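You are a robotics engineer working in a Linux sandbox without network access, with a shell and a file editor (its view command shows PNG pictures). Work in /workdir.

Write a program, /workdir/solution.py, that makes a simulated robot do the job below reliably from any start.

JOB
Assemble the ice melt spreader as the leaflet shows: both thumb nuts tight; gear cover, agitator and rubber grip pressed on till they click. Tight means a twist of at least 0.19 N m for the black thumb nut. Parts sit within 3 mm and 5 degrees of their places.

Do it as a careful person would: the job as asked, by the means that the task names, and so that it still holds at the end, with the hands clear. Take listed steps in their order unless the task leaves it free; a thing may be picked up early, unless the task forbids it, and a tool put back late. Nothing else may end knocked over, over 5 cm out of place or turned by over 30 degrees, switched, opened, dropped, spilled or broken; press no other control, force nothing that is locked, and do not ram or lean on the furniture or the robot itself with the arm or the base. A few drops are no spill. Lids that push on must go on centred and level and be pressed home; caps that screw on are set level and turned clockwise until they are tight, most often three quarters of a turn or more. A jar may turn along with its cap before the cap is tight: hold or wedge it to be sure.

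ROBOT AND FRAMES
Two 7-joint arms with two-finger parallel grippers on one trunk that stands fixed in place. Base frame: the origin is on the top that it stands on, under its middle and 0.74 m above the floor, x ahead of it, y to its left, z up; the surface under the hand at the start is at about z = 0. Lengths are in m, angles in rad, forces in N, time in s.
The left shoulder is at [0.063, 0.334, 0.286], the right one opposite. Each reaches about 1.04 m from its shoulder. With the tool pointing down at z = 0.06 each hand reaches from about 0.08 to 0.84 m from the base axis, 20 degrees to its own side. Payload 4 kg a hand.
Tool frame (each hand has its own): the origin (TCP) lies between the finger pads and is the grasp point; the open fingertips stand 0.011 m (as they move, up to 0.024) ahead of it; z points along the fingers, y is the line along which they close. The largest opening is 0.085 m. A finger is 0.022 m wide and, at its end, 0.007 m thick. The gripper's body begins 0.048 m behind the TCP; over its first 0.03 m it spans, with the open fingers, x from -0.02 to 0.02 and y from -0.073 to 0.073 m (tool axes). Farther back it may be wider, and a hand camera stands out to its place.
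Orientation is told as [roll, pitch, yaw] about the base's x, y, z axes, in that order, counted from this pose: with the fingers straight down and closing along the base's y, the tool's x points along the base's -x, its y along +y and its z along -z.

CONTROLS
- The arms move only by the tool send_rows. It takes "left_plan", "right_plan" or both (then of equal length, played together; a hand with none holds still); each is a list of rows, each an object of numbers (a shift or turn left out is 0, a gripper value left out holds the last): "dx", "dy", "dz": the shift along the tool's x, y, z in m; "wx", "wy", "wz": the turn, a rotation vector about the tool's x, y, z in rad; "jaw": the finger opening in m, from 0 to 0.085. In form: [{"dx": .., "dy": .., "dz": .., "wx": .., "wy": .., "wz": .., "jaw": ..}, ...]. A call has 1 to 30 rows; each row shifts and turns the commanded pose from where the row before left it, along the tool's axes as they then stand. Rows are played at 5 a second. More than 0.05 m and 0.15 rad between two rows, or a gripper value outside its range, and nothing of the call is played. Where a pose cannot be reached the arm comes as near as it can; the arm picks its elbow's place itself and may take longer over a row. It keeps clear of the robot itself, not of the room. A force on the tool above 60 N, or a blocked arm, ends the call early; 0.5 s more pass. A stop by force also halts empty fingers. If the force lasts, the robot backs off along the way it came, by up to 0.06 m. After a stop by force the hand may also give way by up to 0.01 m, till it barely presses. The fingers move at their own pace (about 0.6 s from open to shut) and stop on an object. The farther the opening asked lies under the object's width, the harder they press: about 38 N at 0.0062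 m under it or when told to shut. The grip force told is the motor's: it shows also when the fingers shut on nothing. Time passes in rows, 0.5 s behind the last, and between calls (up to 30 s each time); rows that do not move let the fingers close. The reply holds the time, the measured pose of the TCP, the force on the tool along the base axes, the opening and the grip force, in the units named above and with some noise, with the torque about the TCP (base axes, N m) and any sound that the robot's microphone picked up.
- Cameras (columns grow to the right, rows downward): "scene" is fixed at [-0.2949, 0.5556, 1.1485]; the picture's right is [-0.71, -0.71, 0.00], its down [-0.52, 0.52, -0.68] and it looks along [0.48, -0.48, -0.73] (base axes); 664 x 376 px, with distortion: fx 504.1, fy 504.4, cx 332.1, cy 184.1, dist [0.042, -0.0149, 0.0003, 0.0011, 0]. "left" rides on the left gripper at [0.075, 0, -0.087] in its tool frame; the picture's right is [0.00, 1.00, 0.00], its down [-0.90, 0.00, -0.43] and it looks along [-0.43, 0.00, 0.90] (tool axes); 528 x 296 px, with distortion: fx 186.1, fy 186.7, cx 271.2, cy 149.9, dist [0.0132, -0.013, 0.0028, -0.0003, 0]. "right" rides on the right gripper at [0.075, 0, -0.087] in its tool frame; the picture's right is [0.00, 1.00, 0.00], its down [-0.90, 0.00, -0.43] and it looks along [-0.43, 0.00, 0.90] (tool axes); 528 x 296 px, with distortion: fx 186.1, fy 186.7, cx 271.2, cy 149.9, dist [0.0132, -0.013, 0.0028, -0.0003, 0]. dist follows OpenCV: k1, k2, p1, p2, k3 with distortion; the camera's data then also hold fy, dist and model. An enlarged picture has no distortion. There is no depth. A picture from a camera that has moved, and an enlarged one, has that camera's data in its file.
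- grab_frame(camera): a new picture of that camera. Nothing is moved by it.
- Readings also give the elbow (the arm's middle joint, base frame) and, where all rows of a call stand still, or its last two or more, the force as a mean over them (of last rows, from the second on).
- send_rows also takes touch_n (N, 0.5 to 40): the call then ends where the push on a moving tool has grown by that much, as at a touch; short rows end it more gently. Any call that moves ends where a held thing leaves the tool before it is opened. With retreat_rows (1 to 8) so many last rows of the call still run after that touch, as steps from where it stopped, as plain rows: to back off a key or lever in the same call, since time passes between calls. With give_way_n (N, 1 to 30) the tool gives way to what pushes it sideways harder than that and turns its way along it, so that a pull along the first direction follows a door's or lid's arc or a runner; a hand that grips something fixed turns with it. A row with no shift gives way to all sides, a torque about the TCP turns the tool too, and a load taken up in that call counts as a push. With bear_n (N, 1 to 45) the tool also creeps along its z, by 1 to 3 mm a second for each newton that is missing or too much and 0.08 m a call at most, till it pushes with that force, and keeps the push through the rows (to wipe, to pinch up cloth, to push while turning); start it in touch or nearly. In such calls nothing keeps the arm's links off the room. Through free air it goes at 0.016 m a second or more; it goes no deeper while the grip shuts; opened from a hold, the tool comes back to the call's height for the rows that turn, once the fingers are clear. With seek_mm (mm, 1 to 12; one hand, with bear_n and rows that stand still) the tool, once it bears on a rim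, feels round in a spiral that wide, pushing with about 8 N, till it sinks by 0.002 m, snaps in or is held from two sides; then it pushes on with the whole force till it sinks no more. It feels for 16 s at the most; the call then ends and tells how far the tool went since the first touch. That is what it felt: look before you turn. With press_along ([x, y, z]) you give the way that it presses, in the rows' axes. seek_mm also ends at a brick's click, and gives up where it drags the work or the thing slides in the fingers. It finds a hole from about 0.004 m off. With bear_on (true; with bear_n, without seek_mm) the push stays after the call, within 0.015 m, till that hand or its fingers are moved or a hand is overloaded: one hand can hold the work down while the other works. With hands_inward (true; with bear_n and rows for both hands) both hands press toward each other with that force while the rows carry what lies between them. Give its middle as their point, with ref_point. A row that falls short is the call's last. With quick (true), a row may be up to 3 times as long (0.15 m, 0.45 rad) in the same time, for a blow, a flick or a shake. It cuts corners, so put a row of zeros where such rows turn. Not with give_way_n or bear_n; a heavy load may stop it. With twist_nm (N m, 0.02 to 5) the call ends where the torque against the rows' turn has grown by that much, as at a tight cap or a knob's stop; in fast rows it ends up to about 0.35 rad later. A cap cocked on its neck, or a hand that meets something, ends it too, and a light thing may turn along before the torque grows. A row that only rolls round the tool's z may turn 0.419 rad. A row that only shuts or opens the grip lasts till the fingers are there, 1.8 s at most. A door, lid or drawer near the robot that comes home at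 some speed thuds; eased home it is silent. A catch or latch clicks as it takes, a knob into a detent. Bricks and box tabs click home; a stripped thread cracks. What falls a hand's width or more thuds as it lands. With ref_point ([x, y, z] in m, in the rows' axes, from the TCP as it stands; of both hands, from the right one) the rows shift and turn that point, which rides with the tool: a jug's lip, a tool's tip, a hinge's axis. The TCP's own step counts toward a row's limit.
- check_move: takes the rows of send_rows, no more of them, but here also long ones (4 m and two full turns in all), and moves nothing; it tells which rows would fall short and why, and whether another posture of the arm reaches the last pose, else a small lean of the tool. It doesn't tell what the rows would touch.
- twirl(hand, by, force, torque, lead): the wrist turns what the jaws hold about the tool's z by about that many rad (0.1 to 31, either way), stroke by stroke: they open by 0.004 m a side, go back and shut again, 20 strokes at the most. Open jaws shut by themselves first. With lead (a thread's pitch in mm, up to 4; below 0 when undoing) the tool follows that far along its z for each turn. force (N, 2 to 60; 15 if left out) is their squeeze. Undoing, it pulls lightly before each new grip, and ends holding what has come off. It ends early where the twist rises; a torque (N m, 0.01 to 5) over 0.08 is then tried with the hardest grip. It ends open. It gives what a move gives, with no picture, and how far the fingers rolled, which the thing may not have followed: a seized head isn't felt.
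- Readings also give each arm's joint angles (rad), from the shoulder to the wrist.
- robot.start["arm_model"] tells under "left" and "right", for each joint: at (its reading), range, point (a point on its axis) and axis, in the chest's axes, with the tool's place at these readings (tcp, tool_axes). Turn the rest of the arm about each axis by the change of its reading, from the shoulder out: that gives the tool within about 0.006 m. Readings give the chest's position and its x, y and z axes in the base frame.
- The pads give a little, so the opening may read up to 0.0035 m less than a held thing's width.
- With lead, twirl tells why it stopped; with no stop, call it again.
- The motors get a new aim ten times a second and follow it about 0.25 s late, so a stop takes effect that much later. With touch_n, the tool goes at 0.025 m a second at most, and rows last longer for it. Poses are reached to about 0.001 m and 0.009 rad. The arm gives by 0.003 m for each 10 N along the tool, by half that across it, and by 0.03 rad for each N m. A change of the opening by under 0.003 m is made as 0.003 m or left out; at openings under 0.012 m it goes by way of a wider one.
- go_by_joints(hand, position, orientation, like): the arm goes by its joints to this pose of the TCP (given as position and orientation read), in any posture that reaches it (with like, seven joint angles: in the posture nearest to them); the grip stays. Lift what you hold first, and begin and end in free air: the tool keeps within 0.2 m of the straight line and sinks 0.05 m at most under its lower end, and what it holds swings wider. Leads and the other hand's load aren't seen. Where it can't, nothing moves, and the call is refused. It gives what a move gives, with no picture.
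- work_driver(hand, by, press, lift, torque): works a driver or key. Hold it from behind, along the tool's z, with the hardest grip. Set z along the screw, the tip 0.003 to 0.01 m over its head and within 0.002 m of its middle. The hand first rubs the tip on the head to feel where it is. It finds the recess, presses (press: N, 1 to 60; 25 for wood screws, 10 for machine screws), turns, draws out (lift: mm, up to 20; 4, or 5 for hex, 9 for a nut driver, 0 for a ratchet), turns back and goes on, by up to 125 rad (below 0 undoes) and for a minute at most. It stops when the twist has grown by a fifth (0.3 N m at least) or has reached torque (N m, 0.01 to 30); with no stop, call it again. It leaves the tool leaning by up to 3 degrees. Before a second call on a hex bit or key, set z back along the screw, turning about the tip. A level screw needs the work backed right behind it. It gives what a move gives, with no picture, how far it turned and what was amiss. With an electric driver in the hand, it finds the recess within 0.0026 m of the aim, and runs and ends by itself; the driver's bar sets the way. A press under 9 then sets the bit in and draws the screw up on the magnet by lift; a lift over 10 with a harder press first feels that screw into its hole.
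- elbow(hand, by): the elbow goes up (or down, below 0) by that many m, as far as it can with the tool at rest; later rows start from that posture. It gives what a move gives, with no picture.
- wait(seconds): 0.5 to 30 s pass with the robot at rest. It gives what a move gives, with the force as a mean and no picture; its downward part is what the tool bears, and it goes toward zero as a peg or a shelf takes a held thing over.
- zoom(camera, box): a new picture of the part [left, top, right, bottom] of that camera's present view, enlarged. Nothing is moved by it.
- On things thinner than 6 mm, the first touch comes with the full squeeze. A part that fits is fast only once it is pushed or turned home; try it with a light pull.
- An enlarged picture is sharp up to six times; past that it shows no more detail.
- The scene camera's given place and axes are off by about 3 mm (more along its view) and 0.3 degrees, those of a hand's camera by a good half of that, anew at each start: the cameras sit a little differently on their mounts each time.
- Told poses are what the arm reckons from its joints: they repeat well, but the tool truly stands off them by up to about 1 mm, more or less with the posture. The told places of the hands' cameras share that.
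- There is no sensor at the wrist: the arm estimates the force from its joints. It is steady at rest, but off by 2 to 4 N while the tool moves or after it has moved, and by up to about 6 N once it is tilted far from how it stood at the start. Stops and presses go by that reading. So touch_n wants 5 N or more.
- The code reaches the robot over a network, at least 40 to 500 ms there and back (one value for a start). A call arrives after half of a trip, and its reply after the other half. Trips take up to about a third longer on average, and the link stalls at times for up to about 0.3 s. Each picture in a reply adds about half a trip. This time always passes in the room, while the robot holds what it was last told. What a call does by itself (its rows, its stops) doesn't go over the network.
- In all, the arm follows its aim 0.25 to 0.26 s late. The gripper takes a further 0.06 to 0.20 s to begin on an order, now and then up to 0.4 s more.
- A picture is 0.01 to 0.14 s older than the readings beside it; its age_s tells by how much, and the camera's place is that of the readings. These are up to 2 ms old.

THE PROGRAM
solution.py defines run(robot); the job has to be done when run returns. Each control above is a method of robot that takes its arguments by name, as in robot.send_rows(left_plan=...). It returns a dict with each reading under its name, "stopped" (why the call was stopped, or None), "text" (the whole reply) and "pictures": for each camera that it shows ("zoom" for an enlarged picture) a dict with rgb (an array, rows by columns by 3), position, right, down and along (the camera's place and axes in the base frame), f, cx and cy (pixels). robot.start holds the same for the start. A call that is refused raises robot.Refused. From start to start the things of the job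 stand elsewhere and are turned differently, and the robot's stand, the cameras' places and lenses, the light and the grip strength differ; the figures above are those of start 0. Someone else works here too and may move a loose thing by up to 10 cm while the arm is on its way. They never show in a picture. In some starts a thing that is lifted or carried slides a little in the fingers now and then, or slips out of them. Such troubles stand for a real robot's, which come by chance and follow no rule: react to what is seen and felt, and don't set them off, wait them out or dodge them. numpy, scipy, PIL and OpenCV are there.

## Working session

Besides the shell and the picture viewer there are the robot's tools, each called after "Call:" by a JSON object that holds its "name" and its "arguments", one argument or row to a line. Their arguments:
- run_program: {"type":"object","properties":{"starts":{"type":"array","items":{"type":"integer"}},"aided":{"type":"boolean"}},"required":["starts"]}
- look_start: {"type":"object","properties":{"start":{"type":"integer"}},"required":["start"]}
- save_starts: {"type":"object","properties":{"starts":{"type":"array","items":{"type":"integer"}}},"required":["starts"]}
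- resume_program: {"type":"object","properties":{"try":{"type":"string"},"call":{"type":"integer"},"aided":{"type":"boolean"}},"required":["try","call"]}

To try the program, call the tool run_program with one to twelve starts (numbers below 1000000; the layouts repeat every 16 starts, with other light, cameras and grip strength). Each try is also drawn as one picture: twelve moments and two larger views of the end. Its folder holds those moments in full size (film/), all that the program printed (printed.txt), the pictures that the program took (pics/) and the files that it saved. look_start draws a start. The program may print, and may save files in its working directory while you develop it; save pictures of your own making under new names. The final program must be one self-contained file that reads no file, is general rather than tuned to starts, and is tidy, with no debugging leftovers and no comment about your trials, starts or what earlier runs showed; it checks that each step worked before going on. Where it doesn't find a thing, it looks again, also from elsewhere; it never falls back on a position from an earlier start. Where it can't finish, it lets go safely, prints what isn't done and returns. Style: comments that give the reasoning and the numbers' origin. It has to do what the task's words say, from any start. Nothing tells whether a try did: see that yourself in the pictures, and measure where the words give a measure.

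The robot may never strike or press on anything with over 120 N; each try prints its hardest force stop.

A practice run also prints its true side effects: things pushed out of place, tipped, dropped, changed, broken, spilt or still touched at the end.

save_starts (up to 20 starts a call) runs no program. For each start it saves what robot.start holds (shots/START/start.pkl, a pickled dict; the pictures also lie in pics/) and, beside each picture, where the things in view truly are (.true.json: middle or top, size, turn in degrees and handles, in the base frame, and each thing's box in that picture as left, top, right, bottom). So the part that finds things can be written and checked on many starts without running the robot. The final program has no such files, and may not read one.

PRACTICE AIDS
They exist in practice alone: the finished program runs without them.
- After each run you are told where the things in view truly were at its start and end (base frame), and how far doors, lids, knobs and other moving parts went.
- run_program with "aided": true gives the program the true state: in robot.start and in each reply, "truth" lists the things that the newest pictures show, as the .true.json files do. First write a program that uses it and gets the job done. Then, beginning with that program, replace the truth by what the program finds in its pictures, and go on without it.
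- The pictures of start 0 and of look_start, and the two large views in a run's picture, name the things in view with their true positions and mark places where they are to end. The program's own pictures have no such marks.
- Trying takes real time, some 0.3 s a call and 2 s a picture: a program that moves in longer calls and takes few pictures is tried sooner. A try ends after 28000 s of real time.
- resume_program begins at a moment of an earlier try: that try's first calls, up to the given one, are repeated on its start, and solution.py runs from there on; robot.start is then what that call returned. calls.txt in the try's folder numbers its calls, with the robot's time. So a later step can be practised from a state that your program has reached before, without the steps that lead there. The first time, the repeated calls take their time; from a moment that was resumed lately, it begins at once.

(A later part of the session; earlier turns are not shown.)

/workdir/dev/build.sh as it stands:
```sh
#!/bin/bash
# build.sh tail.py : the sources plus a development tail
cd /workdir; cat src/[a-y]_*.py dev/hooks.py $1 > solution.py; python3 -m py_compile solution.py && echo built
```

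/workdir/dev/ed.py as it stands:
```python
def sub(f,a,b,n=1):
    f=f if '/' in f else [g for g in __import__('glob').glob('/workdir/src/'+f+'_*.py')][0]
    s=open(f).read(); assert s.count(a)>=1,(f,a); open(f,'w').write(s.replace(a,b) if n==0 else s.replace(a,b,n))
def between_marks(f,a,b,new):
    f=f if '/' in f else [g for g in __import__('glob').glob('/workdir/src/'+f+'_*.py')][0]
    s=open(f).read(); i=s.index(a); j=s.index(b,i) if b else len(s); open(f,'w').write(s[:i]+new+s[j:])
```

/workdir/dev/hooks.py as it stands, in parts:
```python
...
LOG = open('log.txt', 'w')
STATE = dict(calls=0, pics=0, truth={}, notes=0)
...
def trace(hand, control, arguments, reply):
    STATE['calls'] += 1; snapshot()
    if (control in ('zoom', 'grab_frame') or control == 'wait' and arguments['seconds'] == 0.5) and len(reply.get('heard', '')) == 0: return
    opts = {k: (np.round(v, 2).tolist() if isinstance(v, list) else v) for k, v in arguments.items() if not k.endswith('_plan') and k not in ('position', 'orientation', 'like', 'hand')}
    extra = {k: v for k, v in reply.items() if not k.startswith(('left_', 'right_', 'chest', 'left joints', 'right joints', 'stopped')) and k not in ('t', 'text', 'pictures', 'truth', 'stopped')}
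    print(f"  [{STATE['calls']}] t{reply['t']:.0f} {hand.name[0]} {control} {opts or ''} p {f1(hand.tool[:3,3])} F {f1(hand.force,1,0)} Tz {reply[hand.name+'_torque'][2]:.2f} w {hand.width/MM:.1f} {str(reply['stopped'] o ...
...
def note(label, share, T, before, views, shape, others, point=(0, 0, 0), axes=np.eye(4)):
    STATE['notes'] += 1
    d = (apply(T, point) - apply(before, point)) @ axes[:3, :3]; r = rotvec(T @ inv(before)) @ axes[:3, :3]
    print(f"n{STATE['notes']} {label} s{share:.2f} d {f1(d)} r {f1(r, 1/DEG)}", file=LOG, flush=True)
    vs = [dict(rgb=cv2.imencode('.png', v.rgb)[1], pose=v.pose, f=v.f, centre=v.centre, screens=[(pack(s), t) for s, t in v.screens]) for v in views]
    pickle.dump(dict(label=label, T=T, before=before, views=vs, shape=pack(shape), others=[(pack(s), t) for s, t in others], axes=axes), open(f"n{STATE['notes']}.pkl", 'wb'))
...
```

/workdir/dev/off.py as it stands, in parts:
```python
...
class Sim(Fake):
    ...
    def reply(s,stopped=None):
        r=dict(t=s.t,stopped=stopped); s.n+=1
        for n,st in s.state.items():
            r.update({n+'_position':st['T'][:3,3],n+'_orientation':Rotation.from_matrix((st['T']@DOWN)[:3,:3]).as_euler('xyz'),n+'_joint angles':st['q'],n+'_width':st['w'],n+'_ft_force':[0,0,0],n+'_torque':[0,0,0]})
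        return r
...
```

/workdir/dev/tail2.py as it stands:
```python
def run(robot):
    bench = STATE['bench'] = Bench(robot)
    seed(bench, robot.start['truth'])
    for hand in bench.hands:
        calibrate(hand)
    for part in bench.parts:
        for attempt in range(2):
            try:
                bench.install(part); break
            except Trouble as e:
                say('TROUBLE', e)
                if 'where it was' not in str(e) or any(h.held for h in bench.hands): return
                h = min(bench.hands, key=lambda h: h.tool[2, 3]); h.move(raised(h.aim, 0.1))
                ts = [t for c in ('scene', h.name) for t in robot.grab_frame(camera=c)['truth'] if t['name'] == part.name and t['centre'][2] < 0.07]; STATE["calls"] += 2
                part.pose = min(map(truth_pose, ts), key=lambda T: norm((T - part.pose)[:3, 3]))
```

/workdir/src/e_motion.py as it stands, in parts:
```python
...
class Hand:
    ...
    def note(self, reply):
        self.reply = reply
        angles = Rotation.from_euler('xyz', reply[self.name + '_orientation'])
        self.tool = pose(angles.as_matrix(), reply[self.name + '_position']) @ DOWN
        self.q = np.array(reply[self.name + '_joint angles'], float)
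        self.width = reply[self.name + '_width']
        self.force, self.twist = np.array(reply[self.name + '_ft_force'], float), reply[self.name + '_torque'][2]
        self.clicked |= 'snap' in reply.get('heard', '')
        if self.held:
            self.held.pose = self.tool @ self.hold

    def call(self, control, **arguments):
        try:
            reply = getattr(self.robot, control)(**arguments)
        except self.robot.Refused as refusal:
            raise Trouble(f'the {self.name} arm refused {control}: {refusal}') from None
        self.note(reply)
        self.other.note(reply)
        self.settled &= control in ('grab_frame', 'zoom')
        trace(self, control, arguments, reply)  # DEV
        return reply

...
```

```bash
cd /workdir && cat dev/show.py dev/off.py dev/t4.py; ls runs | tail -5
```

```text
# show.py rundir cols scale n1[:view] n2 ... : draws the fits noted in a run
import pickle,glob,sys,os
for _f in sorted(glob.glob('/workdir/src/[a-y]_*.py')): exec(compile(open(_f).read(),_f,'exec'))
def unpack(p):
    if isinstance(p,list): return Group([(unpack(m),T) for m,T in p])
    s=Shape(); s.__dict__.update(p); s.tags=[None]*len(s.points); return s
def load_note(d,n):
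    N=pickle.load(open(f'{d}/n{n}.pkl','rb')); V=[]
    for v in N['views']:
        T=v['pose']; pic=dict(right=T[:3,0],down=T[:3,1],along=T[:3,2],position=T[:3,3],rgb=cv2.imdecode(v['rgb'],1),f=v['f'],cx=v['centre'][0]+.5,cy=v['centre'][1]+.5)
        V.append(View(pic,T,[(unpack(s),t) for s,t in v['screens']]))
    N['views']=V; N['shape']=unpack(N['shape']); N['others']=[(unpack(s),t) for s,t in N['others']]
    return N
def draw(v,items,others=(),k=1,g=0.7,label=''):
    im=cv2.resize((255*(v.rgb[:,:,::-1]/255.)**g).astype(np.uint8),(int(528*k),int(296*k)),interpolation=cv2.INTER_CUBIC if k>=1 else cv2.INTER_AREA)
    kk=k*528/v.size[0]
    for sh,T in items:
        p,px,n=v.edges(sh,T,others)
        if len(p)==0: continue
        off,st=v.nearest_edges(px,n,2.5)
        for q,o,s in zip(px,off,st):
            good=s>EDGE_FLOOR and abs(o)<max(1,0.5*MM/v.pixel(T[:3,3]))
            cv2.circle(im,tuple(np.round(((q+0.5)*kk-0.5)*16).astype(int)),int(16*0.55*k**0.5),(0,255,0) if good else (0,0,255),-1,cv2.LINE_AA,4)
    cv2.putText(im,label,(3,12),0,0.42,(0,255,255),1)
    return im
def sheet(ims,cols,out='/tmp/a.png'):
    ims=list(ims)
    while len(ims)%cols: ims.append(ims[0]*0)
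    cv2.imwrite(out,np.vstack([np.hstack(ims[i:i+cols]) for i in range(0,len(ims),cols)]))
def rundir(a):
    return a if '/' in a else sorted(glob.glob('/workdir/runs/*_start'+a))[-1]
if __name__=='__main__' and len(sys.argv)>4:
    d=rundir(sys.argv[1]); ims=[]
    for a in sys.argv[4:]:
        n,_,i=a.partition(':'); N=load_note(d,n)
        for v in ([N['views'][int(i)]] if i else N['views']):
            ims.append(draw(v,[] if os.environ.get('RAW') else [(N['shape'],N['T'])],N['others'],float(sys.argv[3]),label=f"n{n} {N['label']}"))
    sheet(ims,int(sys.argv[2]))
# offline: planning on the saved starts
import pickle,glob,sys,os,json,time
os.chdir('/tmp')
for _f in sorted(glob.glob('/workdir/src/[a-y]_*.py'))+['/workdir/dev/hooks.py']: exec(compile(open(_f).read(),_f,'exec'))
class Fake:
    Refused=KeyError
    def __init__(s,n): s.start=pickle.load(open(f'/workdir/shots/{n}/start.pkl','rb'))
def truths(n):
    out=[]
    for c in ('scene','left','right'):
        for t in json.load(open(f'/workdir/shots/{n}/pics/000_{c}.true.json'))['things']:
            if not any(u['name']==t['name'] and u['centre']==t['centre'] for u in out): out.append(t)
    return out
def bench_at(n):
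    b=Bench(Fake(n)); seed(b,truths(n)); return b
class Sim(Fake):
    """kinematic stand-in: moves succeed, pictures are not taken"""
    def attach(s,b):
        s.b=b; s.state={h.name:dict(q=h.q.copy(),T=h.tool.copy(),w=.085) for h in b.hands}; s.t=0; s.n=0; s.worst=(1,'')
    def reply(s,stopped=None):
        r=dict(t=s.t,stopped=stopped); s.n+=1
        for n,st in s.state.items():
            r.update({n+'_position':st['T'][:3,3],n+'_orientation':Rotation.from_matrix((st['T']@DOWN)[:3,:3]).as_euler('xyz'),n+'_joint angles':st['q'],n+'_width':st['w'],n+'_ft_force':[0,0,0],n+'_torque':[0,0,0]})
        return r
    def wait(s,seconds): return s.reply()
    def twirl(s,**k): return dict(s.reply(),text='',**{'fingers rolled':3})
    def go_by_joints(s,hand,position,orientation,like):
        st=s.state[hand]; st['q']=np.array(like); st['T']=pose(Rotation.from_euler('xyz',orientation).as_matrix(),position)@DOWN
        return s.reply()
    def send_rows(s,**k):
        h=[h for h in s.b.hands if h.name+'_plan' in k][0]; st=s.state[h.name]
        for row in k[h.name+'_plan']:
            T=st['T']@shift(*[row.get(a,0) for a in ('dx','dy','dz')])@turn(*[row.get(a,0) for a in ('wx','wy','wz')])
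            q=h.arm.solve(T,0.0)
            if q is None or np.abs(q-st['q']).max()>1.2: print('SHORT',h.name,f1(st['q'],1,2),[f.name for f in traceback.extract_stack()[-5:-2]],end=' '); return s.reply()
            st['q'],st['T']=q,T
            if 'jaw' in row: st['w']=row['jaw']+(0.009 if row['jaw']<st['w']-0.015 and T[2,3]<0.11 and h.jaw<0.062 and s.b.__dict__.get('closing') else 0)
        return s.reply()
def sim_at(n):
    r=Sim(n); b=Bench(r); seed(b,truths(n)); r.attach(b); return b
exec(open('/workdir/dev/off.py').read())
Bench.fit_part=lambda *a:None; Bench.fit_body=lambda *a,**k:None; Bench.fit_spindle=lambda *a:None; Bench.fit_hold=lambda *a:None; Bench.check=lambda *a:None
Hand.look=lambda *a,**k:None
refine=lambda views,shape,T,*a,**k:T
support=lambda *a,**k:(1.0,100)
note=lambda *a,**k:None
trace=lambda *a:None
def say(*a):
    if a[0].startswith('STUCK'): print(*a,end=' ')
    if a[0].startswith('=='):
        w=a[0].split(':'); (float(w[1].split('cost')[1].split()[0])>2 or 'detour' in a[0]) and print(w[0].split()[-1],w[1].replace(', tilt ','').replace(' cost ','/').replace('left','l').replace('right','r').replace(' detour by','D').strip(),end=' | ')
for n in map(int,sys.argv[1:]):
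    b=sim_at(n); t0=time.time(); print(n,end=': ')
    for p in b.parts:
        try:
            if p.pose is None: raise Trouble('?')
            b.install(p)
        except Trouble as e:
            print('!!',p.name,e,end=' | '); p.fitted=p.seat; p.pose=b.body.pose@p.seat
            for h in b.hands: h.held=None
    print('%.0fs %d calls'%(time.time()-t0,b.robot.n),flush=True)
022_start34
023_start34
024_start34
025_start34
026_start57
```

```bash
cd /workdir && cat > /tmp/e5.py <<'EOF'
exec(open('/workdir/dev/ed.py').read())
sub('e', """        self.note(reply)
        self.other.note(reply)
        self.settled &= control in ('grab_frame', 'zoom')
""", """        # A snap is told once, in whichever reply comes next; a picture's reply has no readings.
        self.clicked |= 'snap' in reply.get('heard', '')
        if control not in ('grab_frame', 'zoom'):
            self.note(reply)
            self.other.note(reply)
            self.settled = False
""")
sub('e', """        self.clicked |= 'snap' in reply.get('heard', '')
        if self.held:""", """        if self.held:""")
sub('/workdir/dev/hooks.py', """    opts = {k:""", """    if control in ('zoom', 'grab_frame'): return print(f"  [{STATE['calls']}] picture heard {reply['heard']}", file=LOG, flush=True)
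    opts = {k:""")
EOF
python3 /tmp/e5.py && dev/build.sh dev/tail2.py
```

```text
built
```

Call:
{"name": "run_program", "arguments": {
  "starts": [57,34],
  "aided": true
}}

```text
start 57: the program ran to its end; ended at 1327 s after 623 calls; force stops 0; side effects: none; picture: runs/027_start57/film.png
truly, at the start (base frame, m): spreader body middle [0.353, -0.068, 0.061], turned 4.0 degrees; gear spindle middle [0.465, 0.05, 0.064], turned -124.0 degrees; gear crank middle [0.324, -0.373, 0.025], turned -153.0 degrees; spinner disc middle [0.235, 0.106, 0.011], turned -106.0 degrees; hopper deck middle [0.535, 0.25, 0.009], turned -144.0 degrees; flow disc middle [0.369, 0.186, 0.01], turned 39.0 degrees; hopper middle [0.542, -0.5, 0.04], turned -125.0 degrees; lump sieve middle [0.192, -0.513, 0.012], turned -13.0 degrees; gear cover middle [0.177, -0.13, 0.018], turned 79.0 degrees; black thumb nut middle [0.527, -0.076, 0.008], turned 162.0 degrees; black thumb nut middle [0.485, -0.17, 0.008], turned 38.0 degrees; agitator middle [0.459, -0.241, 0.009], turned -176.0 degrees; rubber grip middle [0.284, -0.17, 0.015], turned 2.0 degrees; crank rest middle [0.51, -0.297, 0.027], turned -90.0 degrees; spindle holder middle [0.465, 0.05, 0.008], turned -124.0 degrees; spreader leaflet middle [0.674, -0.1, 0.133], turned -90.0 degrees
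truly, at the end (base frame, m): spreader body middle [0.353, -0.067, 0.061], turned 3.0 degrees; gear spindle middle [0.379, -0.066, 0.084], turned -147.0 degrees; gear crank middle [0.439, -0.063, 0.038], turned 3.0 degrees; spinner disc middle [0.38, -0.066, 0.097], turned 3.0 degrees; hopper deck middle [0.379, -0.066, 0.118], turned 3.0 degrees; flow disc middle [0.38, -0.066, 0.123], turned -176.0 degrees; hopper middle [0.38, -0.066, 0.154], turned -120.0 degrees; lump sieve middle [0.38, -0.066, 0.184], turned 3.0 degrees; gear cover middle [0.386, -0.065, 0.068], turned 3.0 degrees; black thumb nut middle [0.33, -0.109, 0.121], turned 63.0 degrees; black thumb nut middle [0.429, -0.023, 0.121], turned -145.0 degrees; agitator middle [0.379, -0.066, 0.142], turned -177.0 degrees; rubber grip middle [0.276, -0.072, 0.073], turned -174.0 degrees; spindle holder middle [0.465, 0.05, 0.008], turned -124.0 degrees; spreader leaflet middle [0.674, -0.1, 0.133], turned -90.0 degrees; crank rest middle [0.51, -0.297, 0.027], turned -90.0 degrees
.1 -0.0
twirled 14.0 None h 5.8
twirled 14.0 None h 3.3
twirled 9.7 the twist at the wrist rose to the torqu h -0.5
idle -0.05 twists 0.10 0.01 -0.01 0.16 0.26 0.05 0.16 0.26 0.04 0.21 0.07 -0.11 0.14 0.18 0.15 0.21 0.28 0.18 0.34 0.42 Fz 5
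checked -0.2 -0.4 1.7 rot -0.7 -1.4 -0.0
== black thumb nut: right, tilt 0 cost 1.0
width 25.2 of 25.0
  8 touch h 6.5 off 0.2 0.2 rot -0.1 0.3 0.1
twirled 14.0 None h 5.6
twirled 14.0 None h 3.8
twirled 9.6 the twist at the wrist rose to the torqu h -0.1
idle 0.02 twists -0.02 0.06 -0.02 0.16 0.06 0.15 0.04 0.07 0.11 0.06 0.20 0.22 0.29 0.29 0.21 0.30 0.24 0.19 0.09 0.15 Fz 3
twirled 0.0 the twist at the wrist rose to the torqu h 0.0
idle -0.11 twists 0.36 0.34 0.23 Fz 4
checked 0.4 0.1 0.6 rot -1.7 -0.5 0.0
== flow disc: right, tilt 0 cost 0.7
width 16.9 of 16.6
  28 free h 22.8 off 0.0 0.1 rot -0.1 -0.0 0.2
seat h -0.2 off 0.0 0.2 rot -0.0 -0.0 0.2
checked 0.3 0.7 -0.3 rot 0.3 -1.2 0.4
== agitator: right, tilt 0 cost 0.1
width 16.6 of 16.8
  9 free h 4.0 off 0.1 -0.3 rot -0.2 -0.1 -0.2
seat h 1.8 off 0.4 0.3 rot -0.1 -0.2 -0.2
pressed 20 True h 0.3 off 0.7 0.5 rot 0.3 -0.3 -0.2
checked 0.6 -0.2 0.1 rot -0.5 -3.3 -0.6
== rubber grip: left, tilt 29 cost 3.4
width 24.8 of 28.0
  87 touch h 86.1 off -0.2 0.6 rot 0.2 -0.1 -0.0
  seen h 85.7 off -0.2 0.6 rot 2.0 0.4 -2.0
  87 touch h 85.7 off -0.5 0.4 rot -0.2 -0.1 0.2
  87 free h 85.5 off 0.2 -0.4 rot -0.2 -0.2 -0.2
  87 touch h 85.7 off 0.8 -0.2 rot -0.2 0.0 -0.4
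  seen h 85.5 off 0.5 -0.0 rot -0.7 0.1 -0.2
  87 free h 85.5 off 0.1 -0.2 rot 0.2 -0.1 0.4
  87 touch h 85.4 off 0.2 -0.3 rot 0.2 0.1 0.3
  87 free h 85.3 off 0.2 0.4 rot 0.2 -0.1 -0.1
  seen h 85.4 off 0.3 0.2 rot 0.0 -0.2 0.0
  87 free h 84.6 off -0.6 -1.7 rot -0.2 -0.2 -0.1
  87 free h 85.6 off 0.9 0.0 rot 0.1 -0.2 0.1
  87 free h 85.2 off -1.3 0.2 rot 0.0 -0.1 0.0
  seen h 85.2 off -1.2 -0.1 rot -0.1 -0.2 -0.1
  87 free h 84.2 off -0.3 -1.9 rot -0.2 -0.1 0.0
seat h 82.4 off -1.3 -2.6 rot -0.5 0.1 -0.3
pressed 20 False h 68.3 off -1.6 -1.9 rot -0.3 0.0 -0.2
pressed 34 True h 1.3 off 1.9 -0.8 rot 0.1 -1.0 0.1
checked -0.9 -0.1 3.0 rot -0.1 0.2 0.0
== hopper: right, tilt 0 cost 0.0
width 3.6 of 3.0
  13 free h 8.0 off 0.0 0.1 rot 0.0 -0.2 -0.2
seat h -0.9 off 0.4 0.3 rot -0.1 -0.2 -0.2
checked 0.6 0.7 0.7 rot -0.2 -0.2 -0.0
== lump sieve: right, tilt 15 cost 1.5
width 18.0 of 16.0
  22 free h 17.0 off -0.1 -0.0 rot -0.2 -0.1 0.2
seat h -0.7 off 0.4 -0.4 rot -0.2 -0.2 0.2
checked 0.4 -0.1 -0.4 rot 0.2 -0.3 0.0

start 34: the program ran to its end; ended at 1240 s after 467 calls; force stops 0; side effects: spread grip is still touched; picture: runs/027_start34/film.png
truly, at the start (base frame, m): spreader body middle [0.373, -0.178, 0.061], turned 136.0 degrees; gear spindle middle [0.338, 0.029, 0.064], turned -47.0 degrees; gear crank middle [0.445, -0.347, 0.025], turned 31.0 degrees; spinner disc middle [0.071, 0.172, 0.011], turned -86.0 degrees; hopper deck middle [0.218, 0.238, 0.009], turned 158.0 degrees; flow disc middle [0.075, -0.097, 0.01], turned -39.0 degrees; hopper middle [0.688, -0.429, 0.04], turned 83.0 degrees; lump sieve middle [0.49, -0.629, 0.012], turned 161.0 degrees; gear cover middle [0.217, -0.021, 0.018], turned 88.0 degrees; black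 thumb nut middle [0.099, -0.188, 0.008], turned 57.0 degrees; black thumb nut middle [0.142, -0.063, 0.008], turned 25.0 degrees; agitator middle [0.369, -0.409, 0.009], turned -137.0 degrees; rubber grip middle [0.219, -0.361, 0.015], turned 10.0 degrees; spreader leaflet middle [0.526, 0.064, 0.133], turned -47.0 degrees; spindle holder middle [0.338, 0.029, 0.008], turned -47.0 degrees; crank rest middle [0.606, -0.238, 0.027], turned -45.0 degrees
truly, at the end (base frame, m): spreader body middle [0.372, -0.177, 0.061], turned 135.0 degrees; gear spindle middle [0.354, -0.158, 0.084], turned 105.0 degrees; gear crank middle [0.311, -0.116, 0.038], turned 135.0 degrees; spinner disc middle [0.354, -0.158, 0.097], turned 44.0 degrees; hopper deck middle [0.354, -0.158, 0.118], turned -46.0 degrees; flow disc middle [0.354, -0.157, 0.123], turned -48.0 degrees; hopper middle [0.688, -0.429, 0.04], turned 83.0 degrees; lump sieve middle [0.49, -0.629, 0.012], turned 161.0 degrees; gear cover middle [0.349, -0.153, 0.068], turned 134.0 degrees; black thumb nut middle [0.419, -0.167, 0.121], turned 109.0 degrees; black thumb nut middle [0.289, -0.149, 0.121], turned 169.0 degrees; agitator middle [0.354, -0.158, 0.142], turned -45.0 degrees; rubber grip middle [0.422, -0.212, 0.174], turned -74.0 degrees; crank rest middle [0.606, -0.238, 0.027], turned -45.0 degrees; spreader leaflet middle [0.526, 0.064, 0.133], turned -47.0 degrees; spindle holder middle [0.338, 0.029, 0.008], turned -47.0 degrees
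10 free h 4.8 off 0.1 -0.1 rot 0.1 0.0 0.4
seat h -0.4 off 0.0 -0.1 rot 0.1 0.0 0.4
checked 0.5 0.0 0.5 rot -0.1 0.1 0.1
== gear crank: right, tilt 1 cost 1.1
width 14.1 of 14.5
  8 free h 3.8 off 0.4 0.0 rot 0.0 0.1 -0.0
seat h 0.4 off 0.5 -0.5 rot -0.0 0.1 0.0
checked 0.1 0.8 1.0 rot -0.5 -0.4 0.1
== gear cover: right, tilt 20 cost 1.8
width 68.4 of 68.0
  68 touch h 69.4 off 0.8 -1.0 rot -0.1 0.1 0.2
  seen h 69.1 off 0.7 -0.1 rot 0.3 -0.1 0.0
  68 free h 65.0 off -0.4 -0.2 rot 0.4 -0.1 -0.0
  seen h 12.9 off 1.9 0.2 rot 0.3 -1.1 0.1
  6 touch h 6.2 off -0.2 -0.6 rot 0.3 -0.1 -0.3
  seen h 7.1 off -0.3 -0.3 rot 0.8 0.8 -0.7
  6 touch h 7.2 off 0.2 -0.5 rot -0.2 0.1 0.3
  6 free h 1.8 off 0.1 0.5 rot 0.1 -0.3 -0.2
seat h 1.6 off -0.0 0.5 rot 0.2 -0.3 -0.3
pressed 20 True h -0.2 off 0.3 0.9 rot 0.5 -0.2 -0.4
checked -0.1 -0.1 0.4 rot -0.1 0.4 -0.4
== spinner disc: right, tilt 0 cost 0.5
width 19.9 of 20.0
  56 free h 51.5 off 0.2 -0.1 rot -0.0 0.1 0.1
seat h 0.0 off -0.5 -0.8 rot -0.0 0.2 0.1
checked 0.8 -0.1 0.2 rot -0.2 -0.6 0.4
== hopper deck: right, tilt 0 cost 0.3
width 57.6 of 57.0
  32 free h 27.5 off 0.2 0.1 rot -0.1 0.1 0.1
  12 free h 7.5 off 0.2 -0.1 rot -0.1 0.1 0.1
seat h 0.9 off -0.0 -0.3 rot 0.1 0.2 0.2
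checked 0.1 -0.3 -0.9 rot -0.4 -0.7 0.2
== black thumb nut: left, tilt 0 cost 1.2
width 25.3 of 25.0
  8 touch h 7.3 off 0.3 0.2 rot -0.1 0.4 -0.1
twirled 14.0 None h 6.5
twirled 14.0 None h 2.2
twirled 9.5 the twist at the wrist rose to the torqu h 1.7
idle -0.12 twists 0.21 0.10 0.10 0.15 0.20 0.10 0.11 0.11 0.17 0.12 0.12 0.11 0.23 0.26 0.27 0.30 0.28 Fz 2
checked -0.7 -0.7 1.8 rot -0.6 -2.0 -0.2
== black thumb nut: left, tilt 0 cost 1.1
width 25.3 of 25.0
  8 touch h 7.2 off 0.2 0.6 rot 0.1 0.0 -0.2
twirled 14.0 None h 5.3
twirled 14.0 None h 3.4
twirled 9.7 the twist at the wrist rose to the torqu h 1.5
idle -0.10 twists 0.13 0.04 0.12 0.12 0.22 0.21 0.08 0.13 0.15 0.36 0.29 0.25 Fz 2
checked -0.0 -0.2 1.1 rot 0.4 -1.9 -0.1
== flow disc: left, tilt 0 cost 0.7
width 16.3 of 16.6
  28 free h 23.3 off 0.4 0.5 rot 0.2 0.0 0.3
seat h 0.3 off 0.2 -0.4 rot 0.2 0.0 0.3
checked -0.6 0.9 -0.4 rot 1.7 -0.1 -2.6
== agitator: right, tilt 0 cost 0.7
width 16.7 of 16.8
  9 free h 4.3 off -0.3 0.1 rot -0.2 0.1 0.0
seat h 1.1 off 0.2 -0.5 rot -0.2 0.1 -0.1
pressed 20 True h -0.9 off -0.0 -1.1 rot -0.5 0.1 0.0
checked -0.1 0.2 -0.2 rot 1.8 0.5 -0.3
== rubber grip: right, tilt 45 cost 1.2
width 24.9 of 28.0
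TROUBLE the rubber grip is askew in the fingers
```

View /workdir/runs/027_start57/film.png

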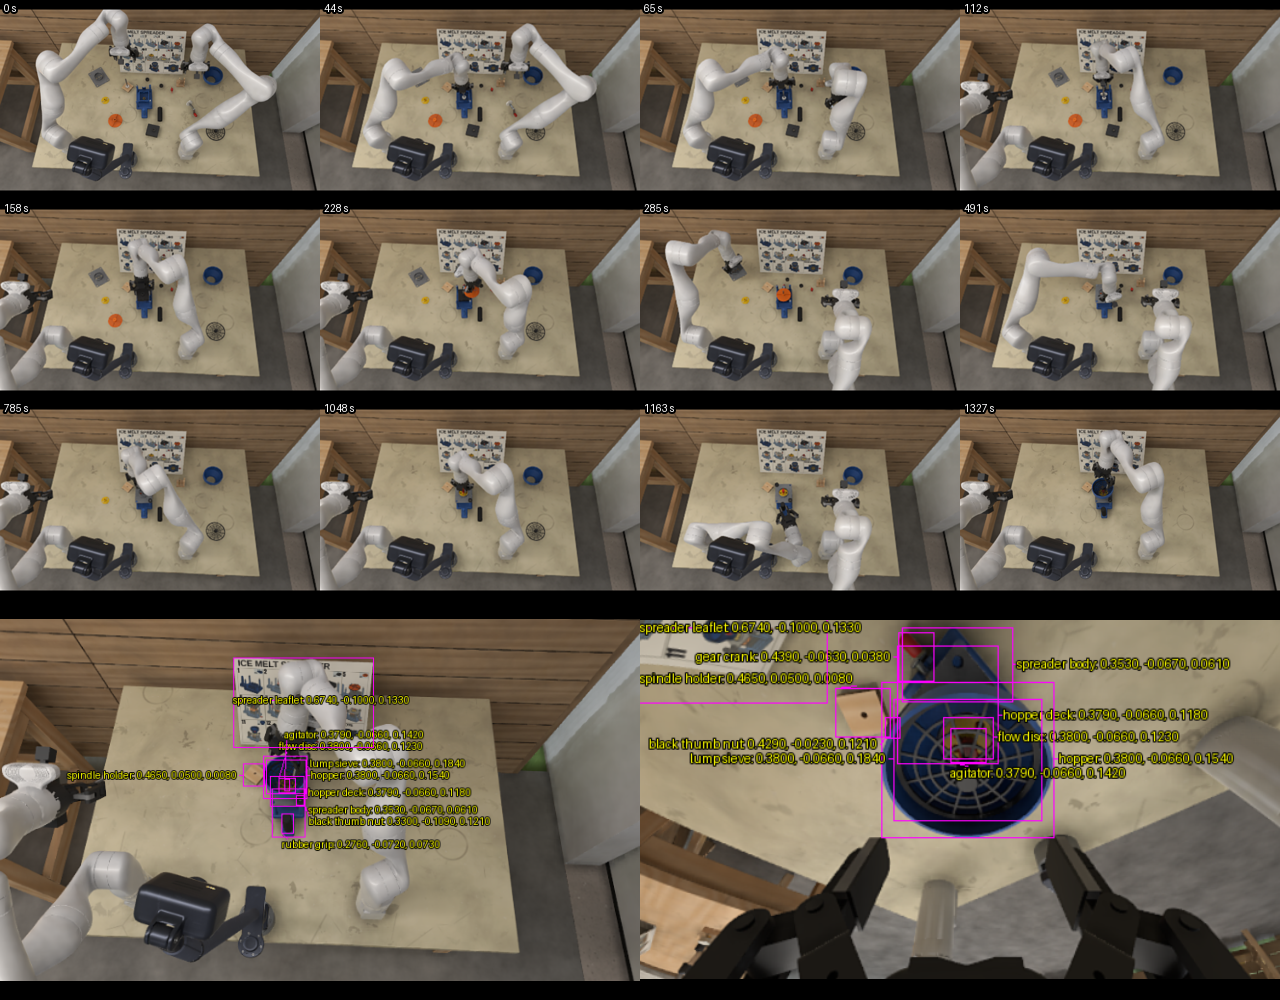

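```bash
cd /workdir; ls runs/027_start57 | grep -v pkl; head -c 2500 runs/027_start57/printed.txt; grep -n "rubber grip" runs/027_start34/log.txt | head -3; tail -22 runs/027_start34/log.txt | cut -c1-200
```

```text
calls.txt
film
film.png
log.txt
pics
printed.txt
solution.py
== gear spindle: left, tilt 0 cost 0.0
width 7.9 of 8.0
  10 free h 4.9 off 0.6 0.0 rot -0.2 -0.1 0.1
seat h 0.5 off 0.4 -0.6 rot -0.2 -0.1 0.1
checked 0.6 0.0 1.1 rot 0.1 0.1 0.1
== gear crank: right, tilt 11 cost 2.3
width 14.0 of 14.5
  8 free h 2.9 off -0.5 0.4 rot -0.1 -0.1 -0.2
seat h 0.9 off -0.2 0.3 rot 0.0 0.1 -0.1
checked 0.2 0.3 1.8 rot -0.0 0.5 -0.3
== gear cover: right, tilt 20 cost 1.5
width 68.4 of 68.0
  68 free h 63.4 off 0.3 -0.1 rot 0.1 -0.1 0.1
  seen h 14.4 off -0.2 -0.8 rot 0.2 -0.4 -0.2
  6 free h 1.5 off 0.1 -0.1 rot 0.1 0.0 -0.1
seat h 1.5 off 0.1 -0.1 rot 0.1 0.0 -0.1
pressed 20 True h -0.2 off -0.3 -0.1 rot -0.2 0.2 -0.0
checked 0.3 0.1 0.6 rot 0.1 -0.7 -0.4
== spinner disc: right, tilt 0 cost 0.1
width 19.1 of 20.0
  56 free h 52.1 off 0.0 -0.0 rot -0.2 0.0 -0.2
seat h -0.2 off 0.6 0.1 rot -0.2 0.0 -0.2
checked 0.7 0.3 -0.1 rot -0.1 0.1 -0.7
== hopper deck: left, tilt 0 cost 0.0
width 57.6 of 57.0
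  32 free h 26.7 off 0.4 -0.4 rot 0.3 -0.3 0.2
  12 free h 7.0 off -0.4 0.1 rot 0.2 -0.3 0.2
seat h 0.4 off -0.8 -0.4 rot -0.4 -0.2 0.2
checked -0.5 0.2 -0.3 rot -0.5 0.2 -0.5
== black thumb nut: left, tilt 0 cost 1.1
width 25.9 of 25.0
  8 touch h 6.7 off -0.5 -0.1 rot -0.1 0.1 -0.0
twirled 14.0 None h 5.8
twirled 14.0 None h 3.3
twirled 9.7 the twist at the wrist rose to the torqu h -0.5
idle -0.05 twists 0.10 0.01 -0.01 0.16 0.26 0.05 0.16 0.26 0.04 0.21 0.07 -0.11 0.14 0.18 0.15 0.21 0.28 0.18 0.34 0.42 Fz 5
checked -0.2 -0.4 1.7 rot -0.7 -1.4 -0.0
== black thumb nut: right, tilt 0 cost 1.0
width 25.2 of 25.0
  8 touch h 6.5 off 0.2 0.2 rot -0.1 0.3 0.1
twirled 14.0 None h 5.6
twirled 14.0 None h 3.8
twirled 9.6 the twist at the wrist rose to the torqu h -0.1
idle 0.02 twists -0.02 0.06 -0.02 0.16 0.06 0.15 0.04 0.07 0.11 0.06 0.20 0.22 0.29 0.29 0.21 0.30 0.24 0.19 0.09 0.15 Fz 3
twirled 0.0 the twist at the wrist rose to the torqu h 0.0
idle -0.11 twists 0.36 0.34 0.23 Fz 4
checked 0.4 0.1 0.6 rot -1.7 -0.5 0.0
== flow disc: right, tilt 0 cost 0.7
width 16.9 of 16.6
  28 free h 22.8 off 0.0 0.1 rot -0.1 -0.0 0.2
seat h -0.2 off 0.0 0.2 rot -0.0 -0.0 0.2
checked 0.3 0.7 -0.3 rot 0.3 -1.2 0.4
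== agitator: right, tilt 0 cost 0.1
width 16.6 of 16.8
  9 free h 4.0 off 0.1 -0.3 rot -0.2 -0.1 -0.2
seat h 1.8 off 0.4 0.3 rot -0.1 -0.2 -0.2
pressed 20 True h 0.3 off 0.7 0.5 rot 0.3 -0.3 -0.2
checked 0.6 -0.2 0.1 rot -0.5 -3.3 -0.6
== rubber grip: left, tilt 29 cost 3.4
width 24.8 of 28.0
  87 touch h 86.1 off -0.2 0.6 rot 0.2 -0.1 -0.0
  454:== rubber grip: right, tilt 45 cost 1.2
457:n112 rubber grip s0.89 d 0.8 0.0 0.6 r -0.1 0.3 -0.2
459:n113 rubber grip s0.84 d 0.7 0.2 0.8 r -0.0 0.0 -0.1
  [446] t1196 r send_rows  p 354.3 -158.7 227.6 F -1 0 0 Tz -0.17 w 23.6  
n110 body s0.74 d 0.4 0.1 0.6 r -0.1 0.1 0.0
n111 check s0.91 d 0.2 -0.1 -0.2 r -1.0 -1.6 -0.3
checked -0.1 0.2 -0.2 rot 1.8 0.5 -0.3
  [450] t1202 r send_rows  p 354.6 -158.5 226.7 F -2 0 -1 Tz -0.27 w 85.1  
== rubber grip: right, tilt 45 cost 1.2
  [451] t1207 r go_by_joints  p 242.3 -356.9 117.8 F -2 0 -0 Tz 0.14 w 85.1  
  [452] t1208 r send_rows  p 242.4 -356.8 117.7 F -2 0 -0 Tz 0.14 w 46.4  
n112 rubber grip s0.89 d 0.8 0.0 0.6 r -0.1 0.3 -0.2
  [455] t1214 r send_rows {'touch_n': 8} p 243.3 -357.1 62.6 F -4 0 1 Tz 0.30 w 46.4  
n113 rubber grip s0.84 d 0.7 0.2 0.8 r -0.0 0.0 -0.1
  [457] t1218 r send_rows {'touch_n': 8} p 244.4 -356.7 28.3 F -2 -0 2 Tz 0.19 w 46.4  
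n114 rubber grip s0.79 d -0.2 0.0 0.1 r -0.0 0.1 -0.1
  [459] t1222 r send_rows  p 244.5 -356.7 28.3 F -3 0 2 Tz 0.32 w 24.9  
width 24.9 of 28.0
n115 gripped s0.45 d -0.3 -0.1 0.4 r -0.0 0.0 -0.0
  [462] t1226 r send_rows  p 244.5 -356.7 47.5 F -2 -1 1 Tz -0.20 w 24.9  
  [463] t1228 r send_rows  p 244.5 -357.0 118.8 F -3 0 -0 Tz 0.10 w 24.9  
  [464] t1236 r go_by_joints  p 425.8 -225.5 309.3 F -2 -1 -0 Tz -0.37 w 24.9  
  [465] t1238 r go_by_joints  p 425.4 -225.5 198.8 F -2 -1 0 Tz 0.04 w 24.9  
n116 hold s0.43 d -0.1 -0.2 0.9 r 0.0 0.3 0.2
TROUBLE the rubber grip is askew in the fingers
```

```bash
cd /workdir && grep -n "" runs/027_start57/log.txt | sed -n '/== rubber grip/,/== hopper:/p' | cut -d: -f2- | cut -c1-150 | grep -v "^  87" | head -70; python3 dev/show.py 34 2 1.3 114:1 115 116
```

```text
== rubber grip: left, tilt 29 cost 3.4
  [453] t1056 r go_by_joints  p 351.4 -226.1 437.6 F 0 -0 -1 Tz -0.02 w 85.3  
  [454] t1058 r go_by_joints  p 177.2 -329.1 532.4 F -0 -0 -1 Tz 0.11 w 85.3  
  [455] t1061 l go_by_joints  p 335.9 205.3 523.4 F 1 -1 2 Tz -0.03 w 85.3  
  [456] t1064 l go_by_joints  p 398.0 -7.9 379.6 F 0 0 1 Tz 0.08 w 85.3  
  [457] t1067 l go_by_joints  p 284.0 -175.2 124.6 F 1 1 1 Tz 0.27 w 85.3  
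  [458] t1068 l send_rows  p 284.4 -175.3 124.7 F 1 1 1 Tz 0.20 w 46.4  
n110 rubber grip s0.92 d -0.5 0.5 -0.1 r 0.0 -0.5 0.1
  [461] t1073 l send_rows {'touch_n': 8} p 284.0 -174.1 70.0 F 0 -0 1 Tz 0.18 w 46.4  
n111 rubber grip s0.92 d 0.0 0.1 -0.3 r 0.0 -0.4 -0.0
  [463] t1076 l send_rows {'touch_n': 8} p 283.3 -174.2 35.8 F 1 0 1 Tz 0.06 w 46.4  
n112 rubber grip s0.93 d -0.0 0.0 0.3 r -0.0 0.2 -0.0
  [465] t1079 l send_rows  p 283.3 -174.1 35.4 F -0 -1 1 Tz 0.00 w 24.8  
width 24.8 of 28.0
n113 gripped s0.74 d 0.1 -1.8 -0.3 r 0.2 -0.1 -0.5
  [468] t1082 l send_rows  p 283.2 -174.7 55.8 F 1 2 -0 Tz 0.32 w 24.8  
  [469] t1083 l send_rows  p 283.3 -174.8 125.6 F 2 1 -1 Tz 0.24 w 27.4  
  [470] t1090 l go_by_joints  p 169.4 -83.2 291.2 F 2 -1 1 Tz 0.03 w 24.5  
  [471] t1094 l go_by_joints  p 255.7 -78.8 173.4 F 1 -4 -0 Tz 0.45 w 24.5  
n114 hold SLID s0.89 d 2.6 -0.8 -3.5 r 0.8 6.6 -0.5
n115 body s0.84 d -0.3 0.1 -0.1 r 0.0 -0.1 0.1
  [476] t1098 l send_rows {'touch_n': 8} p 253.8 -79.5 167.5 F 3 -1 2 Tz 0.11 w 24.5  
n116 body s0.86 d -0.0 -0.0 -0.1 r 0.0 -0.1 -0.0
  [479] t1102 l send_rows {'touch_n': 8} p 253.8 -78.6 158.3 F 2 -1 2 Tz 0.27 w 24.5  
  [480] t1104 l send_rows {'touch_n': 8} p 253.7 -79.6 157.2 F 2 -1 2 Tz 0.30 w 24.5  
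  [481] t1105 l send_rows {'touch_n': 8} p 254.7 -79.5 158.1 F 3 -3 2 Tz 0.54 w 24.5  
  [482] t1106 l send_rows {'touch_n': 8} p 255.0 -78.5 158.0 F 3 -3 2 Tz 0.52 w 24.5  
  [483] t1109 l send_rows {'touch_n': 6} p 254.0 -78.6 154.4 F 2 -2 4 Tz 0.29 w 24.5 stopped in row 9 (left hand): TOUCH 
n117 body s0.91 d -0.2 0.1 -0.3 r 0.1 0.1 -0.2
n118 hold s0.77 d 0.2 0.4 0.1 r 1.4 0.0 2.5
  seen h 85.7 off -0.2 0.6 rot 2.0 0.4 -2.0
  [488] t1113 l send_rows {'touch_n': 8} p 254.3 -78.6 158.3 F 2 -3 1 Tz 0.49 w 24.5  
  [489] t1114 l send_rows {'touch_n': 8} p 254.4 -78.6 158.3 F 2 -3 1 Tz 0.47 w 24.5  
  [490] t1116 l send_rows {'touch_n': 8} p 254.4 -78.6 158.3 F 2 -3 1 Tz 0.48 w 24.5  
  [491] t1117 l send_rows {'touch_n': 8} p 253.6 -77.8 158.2 F 3 -4 0 Tz 0.58 w 24.5  
  [492] t1119 l send_rows {'touch_n': 6} p 253.5 -77.9 154.4 F 4 -3 3 Tz 0.57 w 24.5 stopped in row 9 (left hand): TOUCH 
  [493] t1121 l send_rows {'touch_n': 8} p 254.0 -79.0 158.1 F 0 -4 -1 Tz 0.56 w 24.5  
  [494] t1122 l send_rows {'touch_n': 8} p 254.0 -79.0 158.1 F 0 -4 -1 Tz 0.54 w 24.5  
  [495] t1124 l send_rows {'touch_n': 8} p 254.3 -78.2 158.1 F 3 -3 0 Tz 0.63 w 24.5  
  [496] t1126 l send_rows {'touch_n': 6} p 254.1 -78.5 154.2 F 2 -1 5 Tz 0.31 w 24.5  
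  [497] t1128 l send_rows {'touch_n': 8} p 253.9 -77.5 158.9 F 1 -2 0 Tz 0.32 w 24.5  
  [498] t1130 l send_rows {'touch_n': 8} p 254.9 -77.2 158.9 F 2 -2 0 Tz 0.40 w 24.5  
  [499] t1131 l send_rows {'touch_n': 8} p 253.9 -77.3 158.5 F 2 -3 0 Tz 0.52 w 24.5  
  [500] t1132 l send_rows {'touch_n': 8} p 255.0 -78.0 157.4 F 2 0 2 Tz 0.04 w 24.5  
  [501] t1135 l send_rows {'touch_n': 6} p 254.8 -78.2 154.5 F 3 -4 2 Tz 0.64 w 24.5 stopped in row 9 (left hand): TOUCH 
n119 body s0.88 d 0.3 -0.1 -0.1 r 0.1 0.0 0.1
n120 hold s0.87 d 0.4 0.3 0.1 r 1.3 0.2 2.1
  seen h 85.5 off 0.5 -0.0 rot -0.7 0.1 -0.2
  [506] t1139 l send_rows {'touch_n': 8} p 253.3 -79.4 158.3 F 2 -2 -0 Tz 0.31 w 24.5  
  [507] t1141 l send_rows {'touch_n': 8} p 253.3 -79.3 158.3 F 2 -2 -0 Tz 0.31 w 24.5  
  [508] t1142 l send_rows {'touch_n': 8} p 253.3 -79.3 158.3 F 2 -2 -0 Tz 0.30 w 24.5  
  [509] t1144 l send_rows {'touch_n': 8} p 254.3 -79.2 158.5 F 2 -2 0 Tz 0.20 w 24.5  
  [510] t1146 l send_rows {'touch_n': 6} p 254.3 -79.3 154.3 F 2 -1 6 Tz 0.21 w 24.5  
  [511] t1148 l send_rows {'touch_n': 8} p 255.4 -79.0 158.8 F 3 -2 -2 Tz 0.38 w 24.5  
  [512] t1149 l send_rows {'touch_n': 8} p 255.4 -79.0 158.8 F 3 -2 -2 Tz 0.38 w 24.5  
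  [513] t1151 l send_rows {'touch_n': 8} p 255.5 -80.3 158.4 F 4 -2 -0 Tz 0.29 w 24.5  
  [514] t1152 l send_rows {'touch_n': 8} p 255.3 -79.4 158.6 F 3 -1 0 Tz 0.28 w 24.5  
  [515] t1155 l send_rows {'touch_n': 6} p 254.6 -79.4 154.3 F 3 -2 2 Tz 0.51 w 24.5 stopped in row 9 (left hand): TOUCH 
  [516] t1156 l send_rows {'touch_n': 8} p 254.3 -78.2 158.3 F 3 -1 0 Tz 0.27 w 24.5  
  [517] t1159 l send_rows {'touch_n': 6} p 254.4 -78.5 154.1 F 3 -1 6 Tz 0.34 w 24.5  
n121 body s0.89 d -0.0 -0.0 -0.3 r 0.2 0.1 -0.0
n122 hold s0.78 d 0.4 0.3 0.1 r 1.2 0.1 1.9
  seen h 85.4 off 0.3 0.2 rot 0.0 -0.2 0.0
  [522] t1163 l send_rows {'touch_n': 8} p 254.4 -79.9 158.3 F 3 -1 1 Tz 0.27 w 24.5  
  [523] t1164 l send_rows {'touch_n': 8} p 253.6 -80.2 158.1 F 3 -0 0 Tz 0.21 w 24.5  
  [524] t1166 l send_rows {'touch_n': 8} p 253.3 -79.2 158.8 F 3 -1 2 Tz 0.20 w 24.5  
  [525] t1167 l send_rows {'touch_n': 8} p 254.3 -80.0 157.8 F 3 -2 2 Tz 0.49 w 24.5  
  [526] t1170 l send_rows {'touch_n': 6} p 253.7 -80.3 153.3 F 3 -3 5 Tz 0.29 w 24.5  
  [527] t1171 l send_rows {'touch_n': 8} p 255.2 -78.8 158.5 F 3 -3 2 Tz 0.48 w 24.5  
  [528] t1174 l send_rows {'touch_n': 6} p 255.1 -78.8 154.3 F 2 -2 6 Tz 0.46 w 24.5  
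```

View /tmp/a.png

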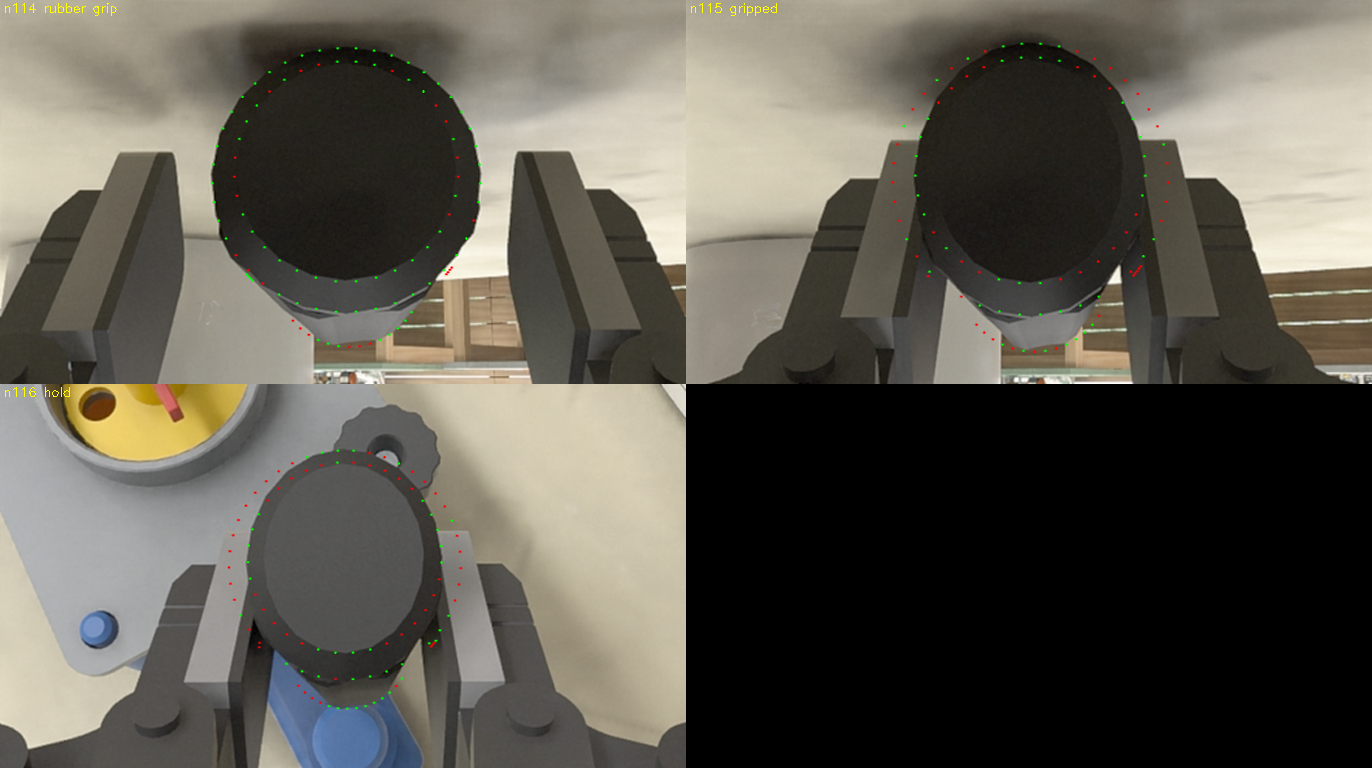

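```bash
cd /workdir && sed -n '/== rubber grip/,/== hopper:/p' runs/027_start57/log.txt | cut -c1-190 | tail -22; python3 dev/show.py 57 3 0.9 113 114 118:0 118:1 $(grep " check " runs/027_start57/log.txt | tail -3 | head -1 | cut -d' ' -f1 | tr -d n)
```

```text
  [535] t1182 l send_rows {'touch_n': 8} p 254.0 -79.9 159.4 F 4 -2 -0 Tz 0.41 w 24.5  
  [536] t1184 l send_rows {'touch_n': 8} p 254.0 -79.9 159.5 F 4 -2 -0 Tz 0.41 w 24.5  
  [537] t1185 l send_rows {'touch_n': 8} p 255.4 -80.1 158.3 F 3 -1 1 Tz 0.12 w 24.5  
  [538] t1186 l send_rows {'touch_n': 8} p 255.4 -80.1 158.2 F 3 -1 1 Tz 0.13 w 24.5  
  [539] t1189 l send_rows {'touch_n': 6} p 253.9 -80.5 153.0 F 1 -1 3 Tz -0.04 w 24.5  
  87 free h 84.2 off -0.3 -1.9 rot -0.2 -0.1 0.0
  [540] t1190 l send_rows {'touch_n': 6} p 253.2 -81.3 151.4 F 1 -4 2 Tz 0.37 w 24.5 stopped in row 3 (left hand): TOUCH 
  [541] t1192 l send_rows {'touch_n': 6} p 253.3 -81.0 151.4 F 2 -5 3 Tz 0.49 w 24.5 stopped in row 4 (left hand): TOUCH 
seat h 82.4 off -1.3 -2.6 rot -0.5 0.1 -0.3
  [542] t1196 l send_rows {'touch_n': 20} p 252.9 -80.5 137.2 F 2 -2 2 Tz 0.03 w 28.8 stopped in row 18 (left hand): TOUCH 
pressed 20 False h 68.3 off -1.6 -1.9 rot -0.3 0.0 -0.2
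  [543] t1202 l send_rows {'touch_n': 34} p 255.2 -79.5 96.4 F 1 -5 10 Tz 0.37 w 28.8  
  [544] t1208 l send_rows {'touch_n': 34} p 255.4 -79.6 69.8 F -3 0 32 Tz 0.28 w 28.8  {'heard': 'snap'}
pressed 34 True h 1.3 off 1.9 -0.8 rot 0.1 -1.0 0.1
  [545] t1210 l send_rows  p 255.4 -79.5 69.8 F 3 -2 2 Tz 0.27 w 36.0  
  [546] t1211 l send_rows  p 257.2 -77.6 65.3 F 2 -0 2 Tz 0.24 w 36.0  
  [547] t1212 l send_rows  p 256.7 -78.6 115.6 F 1 -3 1 Tz 0.37 w 36.0  
n125 body s0.89 d 0.3 1.0 0.0 r 0.2 0.0 -0.1
n126 check s0.94 d -0.9 -0.1 3.0 r -0.1 0.2 0.0
checked -0.9 -0.1 3.0 rot -0.1 0.2 0.0
  [551] t1216 l send_rows  p 256.5 -78.8 115.6 F 2 -1 1 Tz 0.23 w 85.3  
== hopper: right, tilt 0 cost 0.0
```

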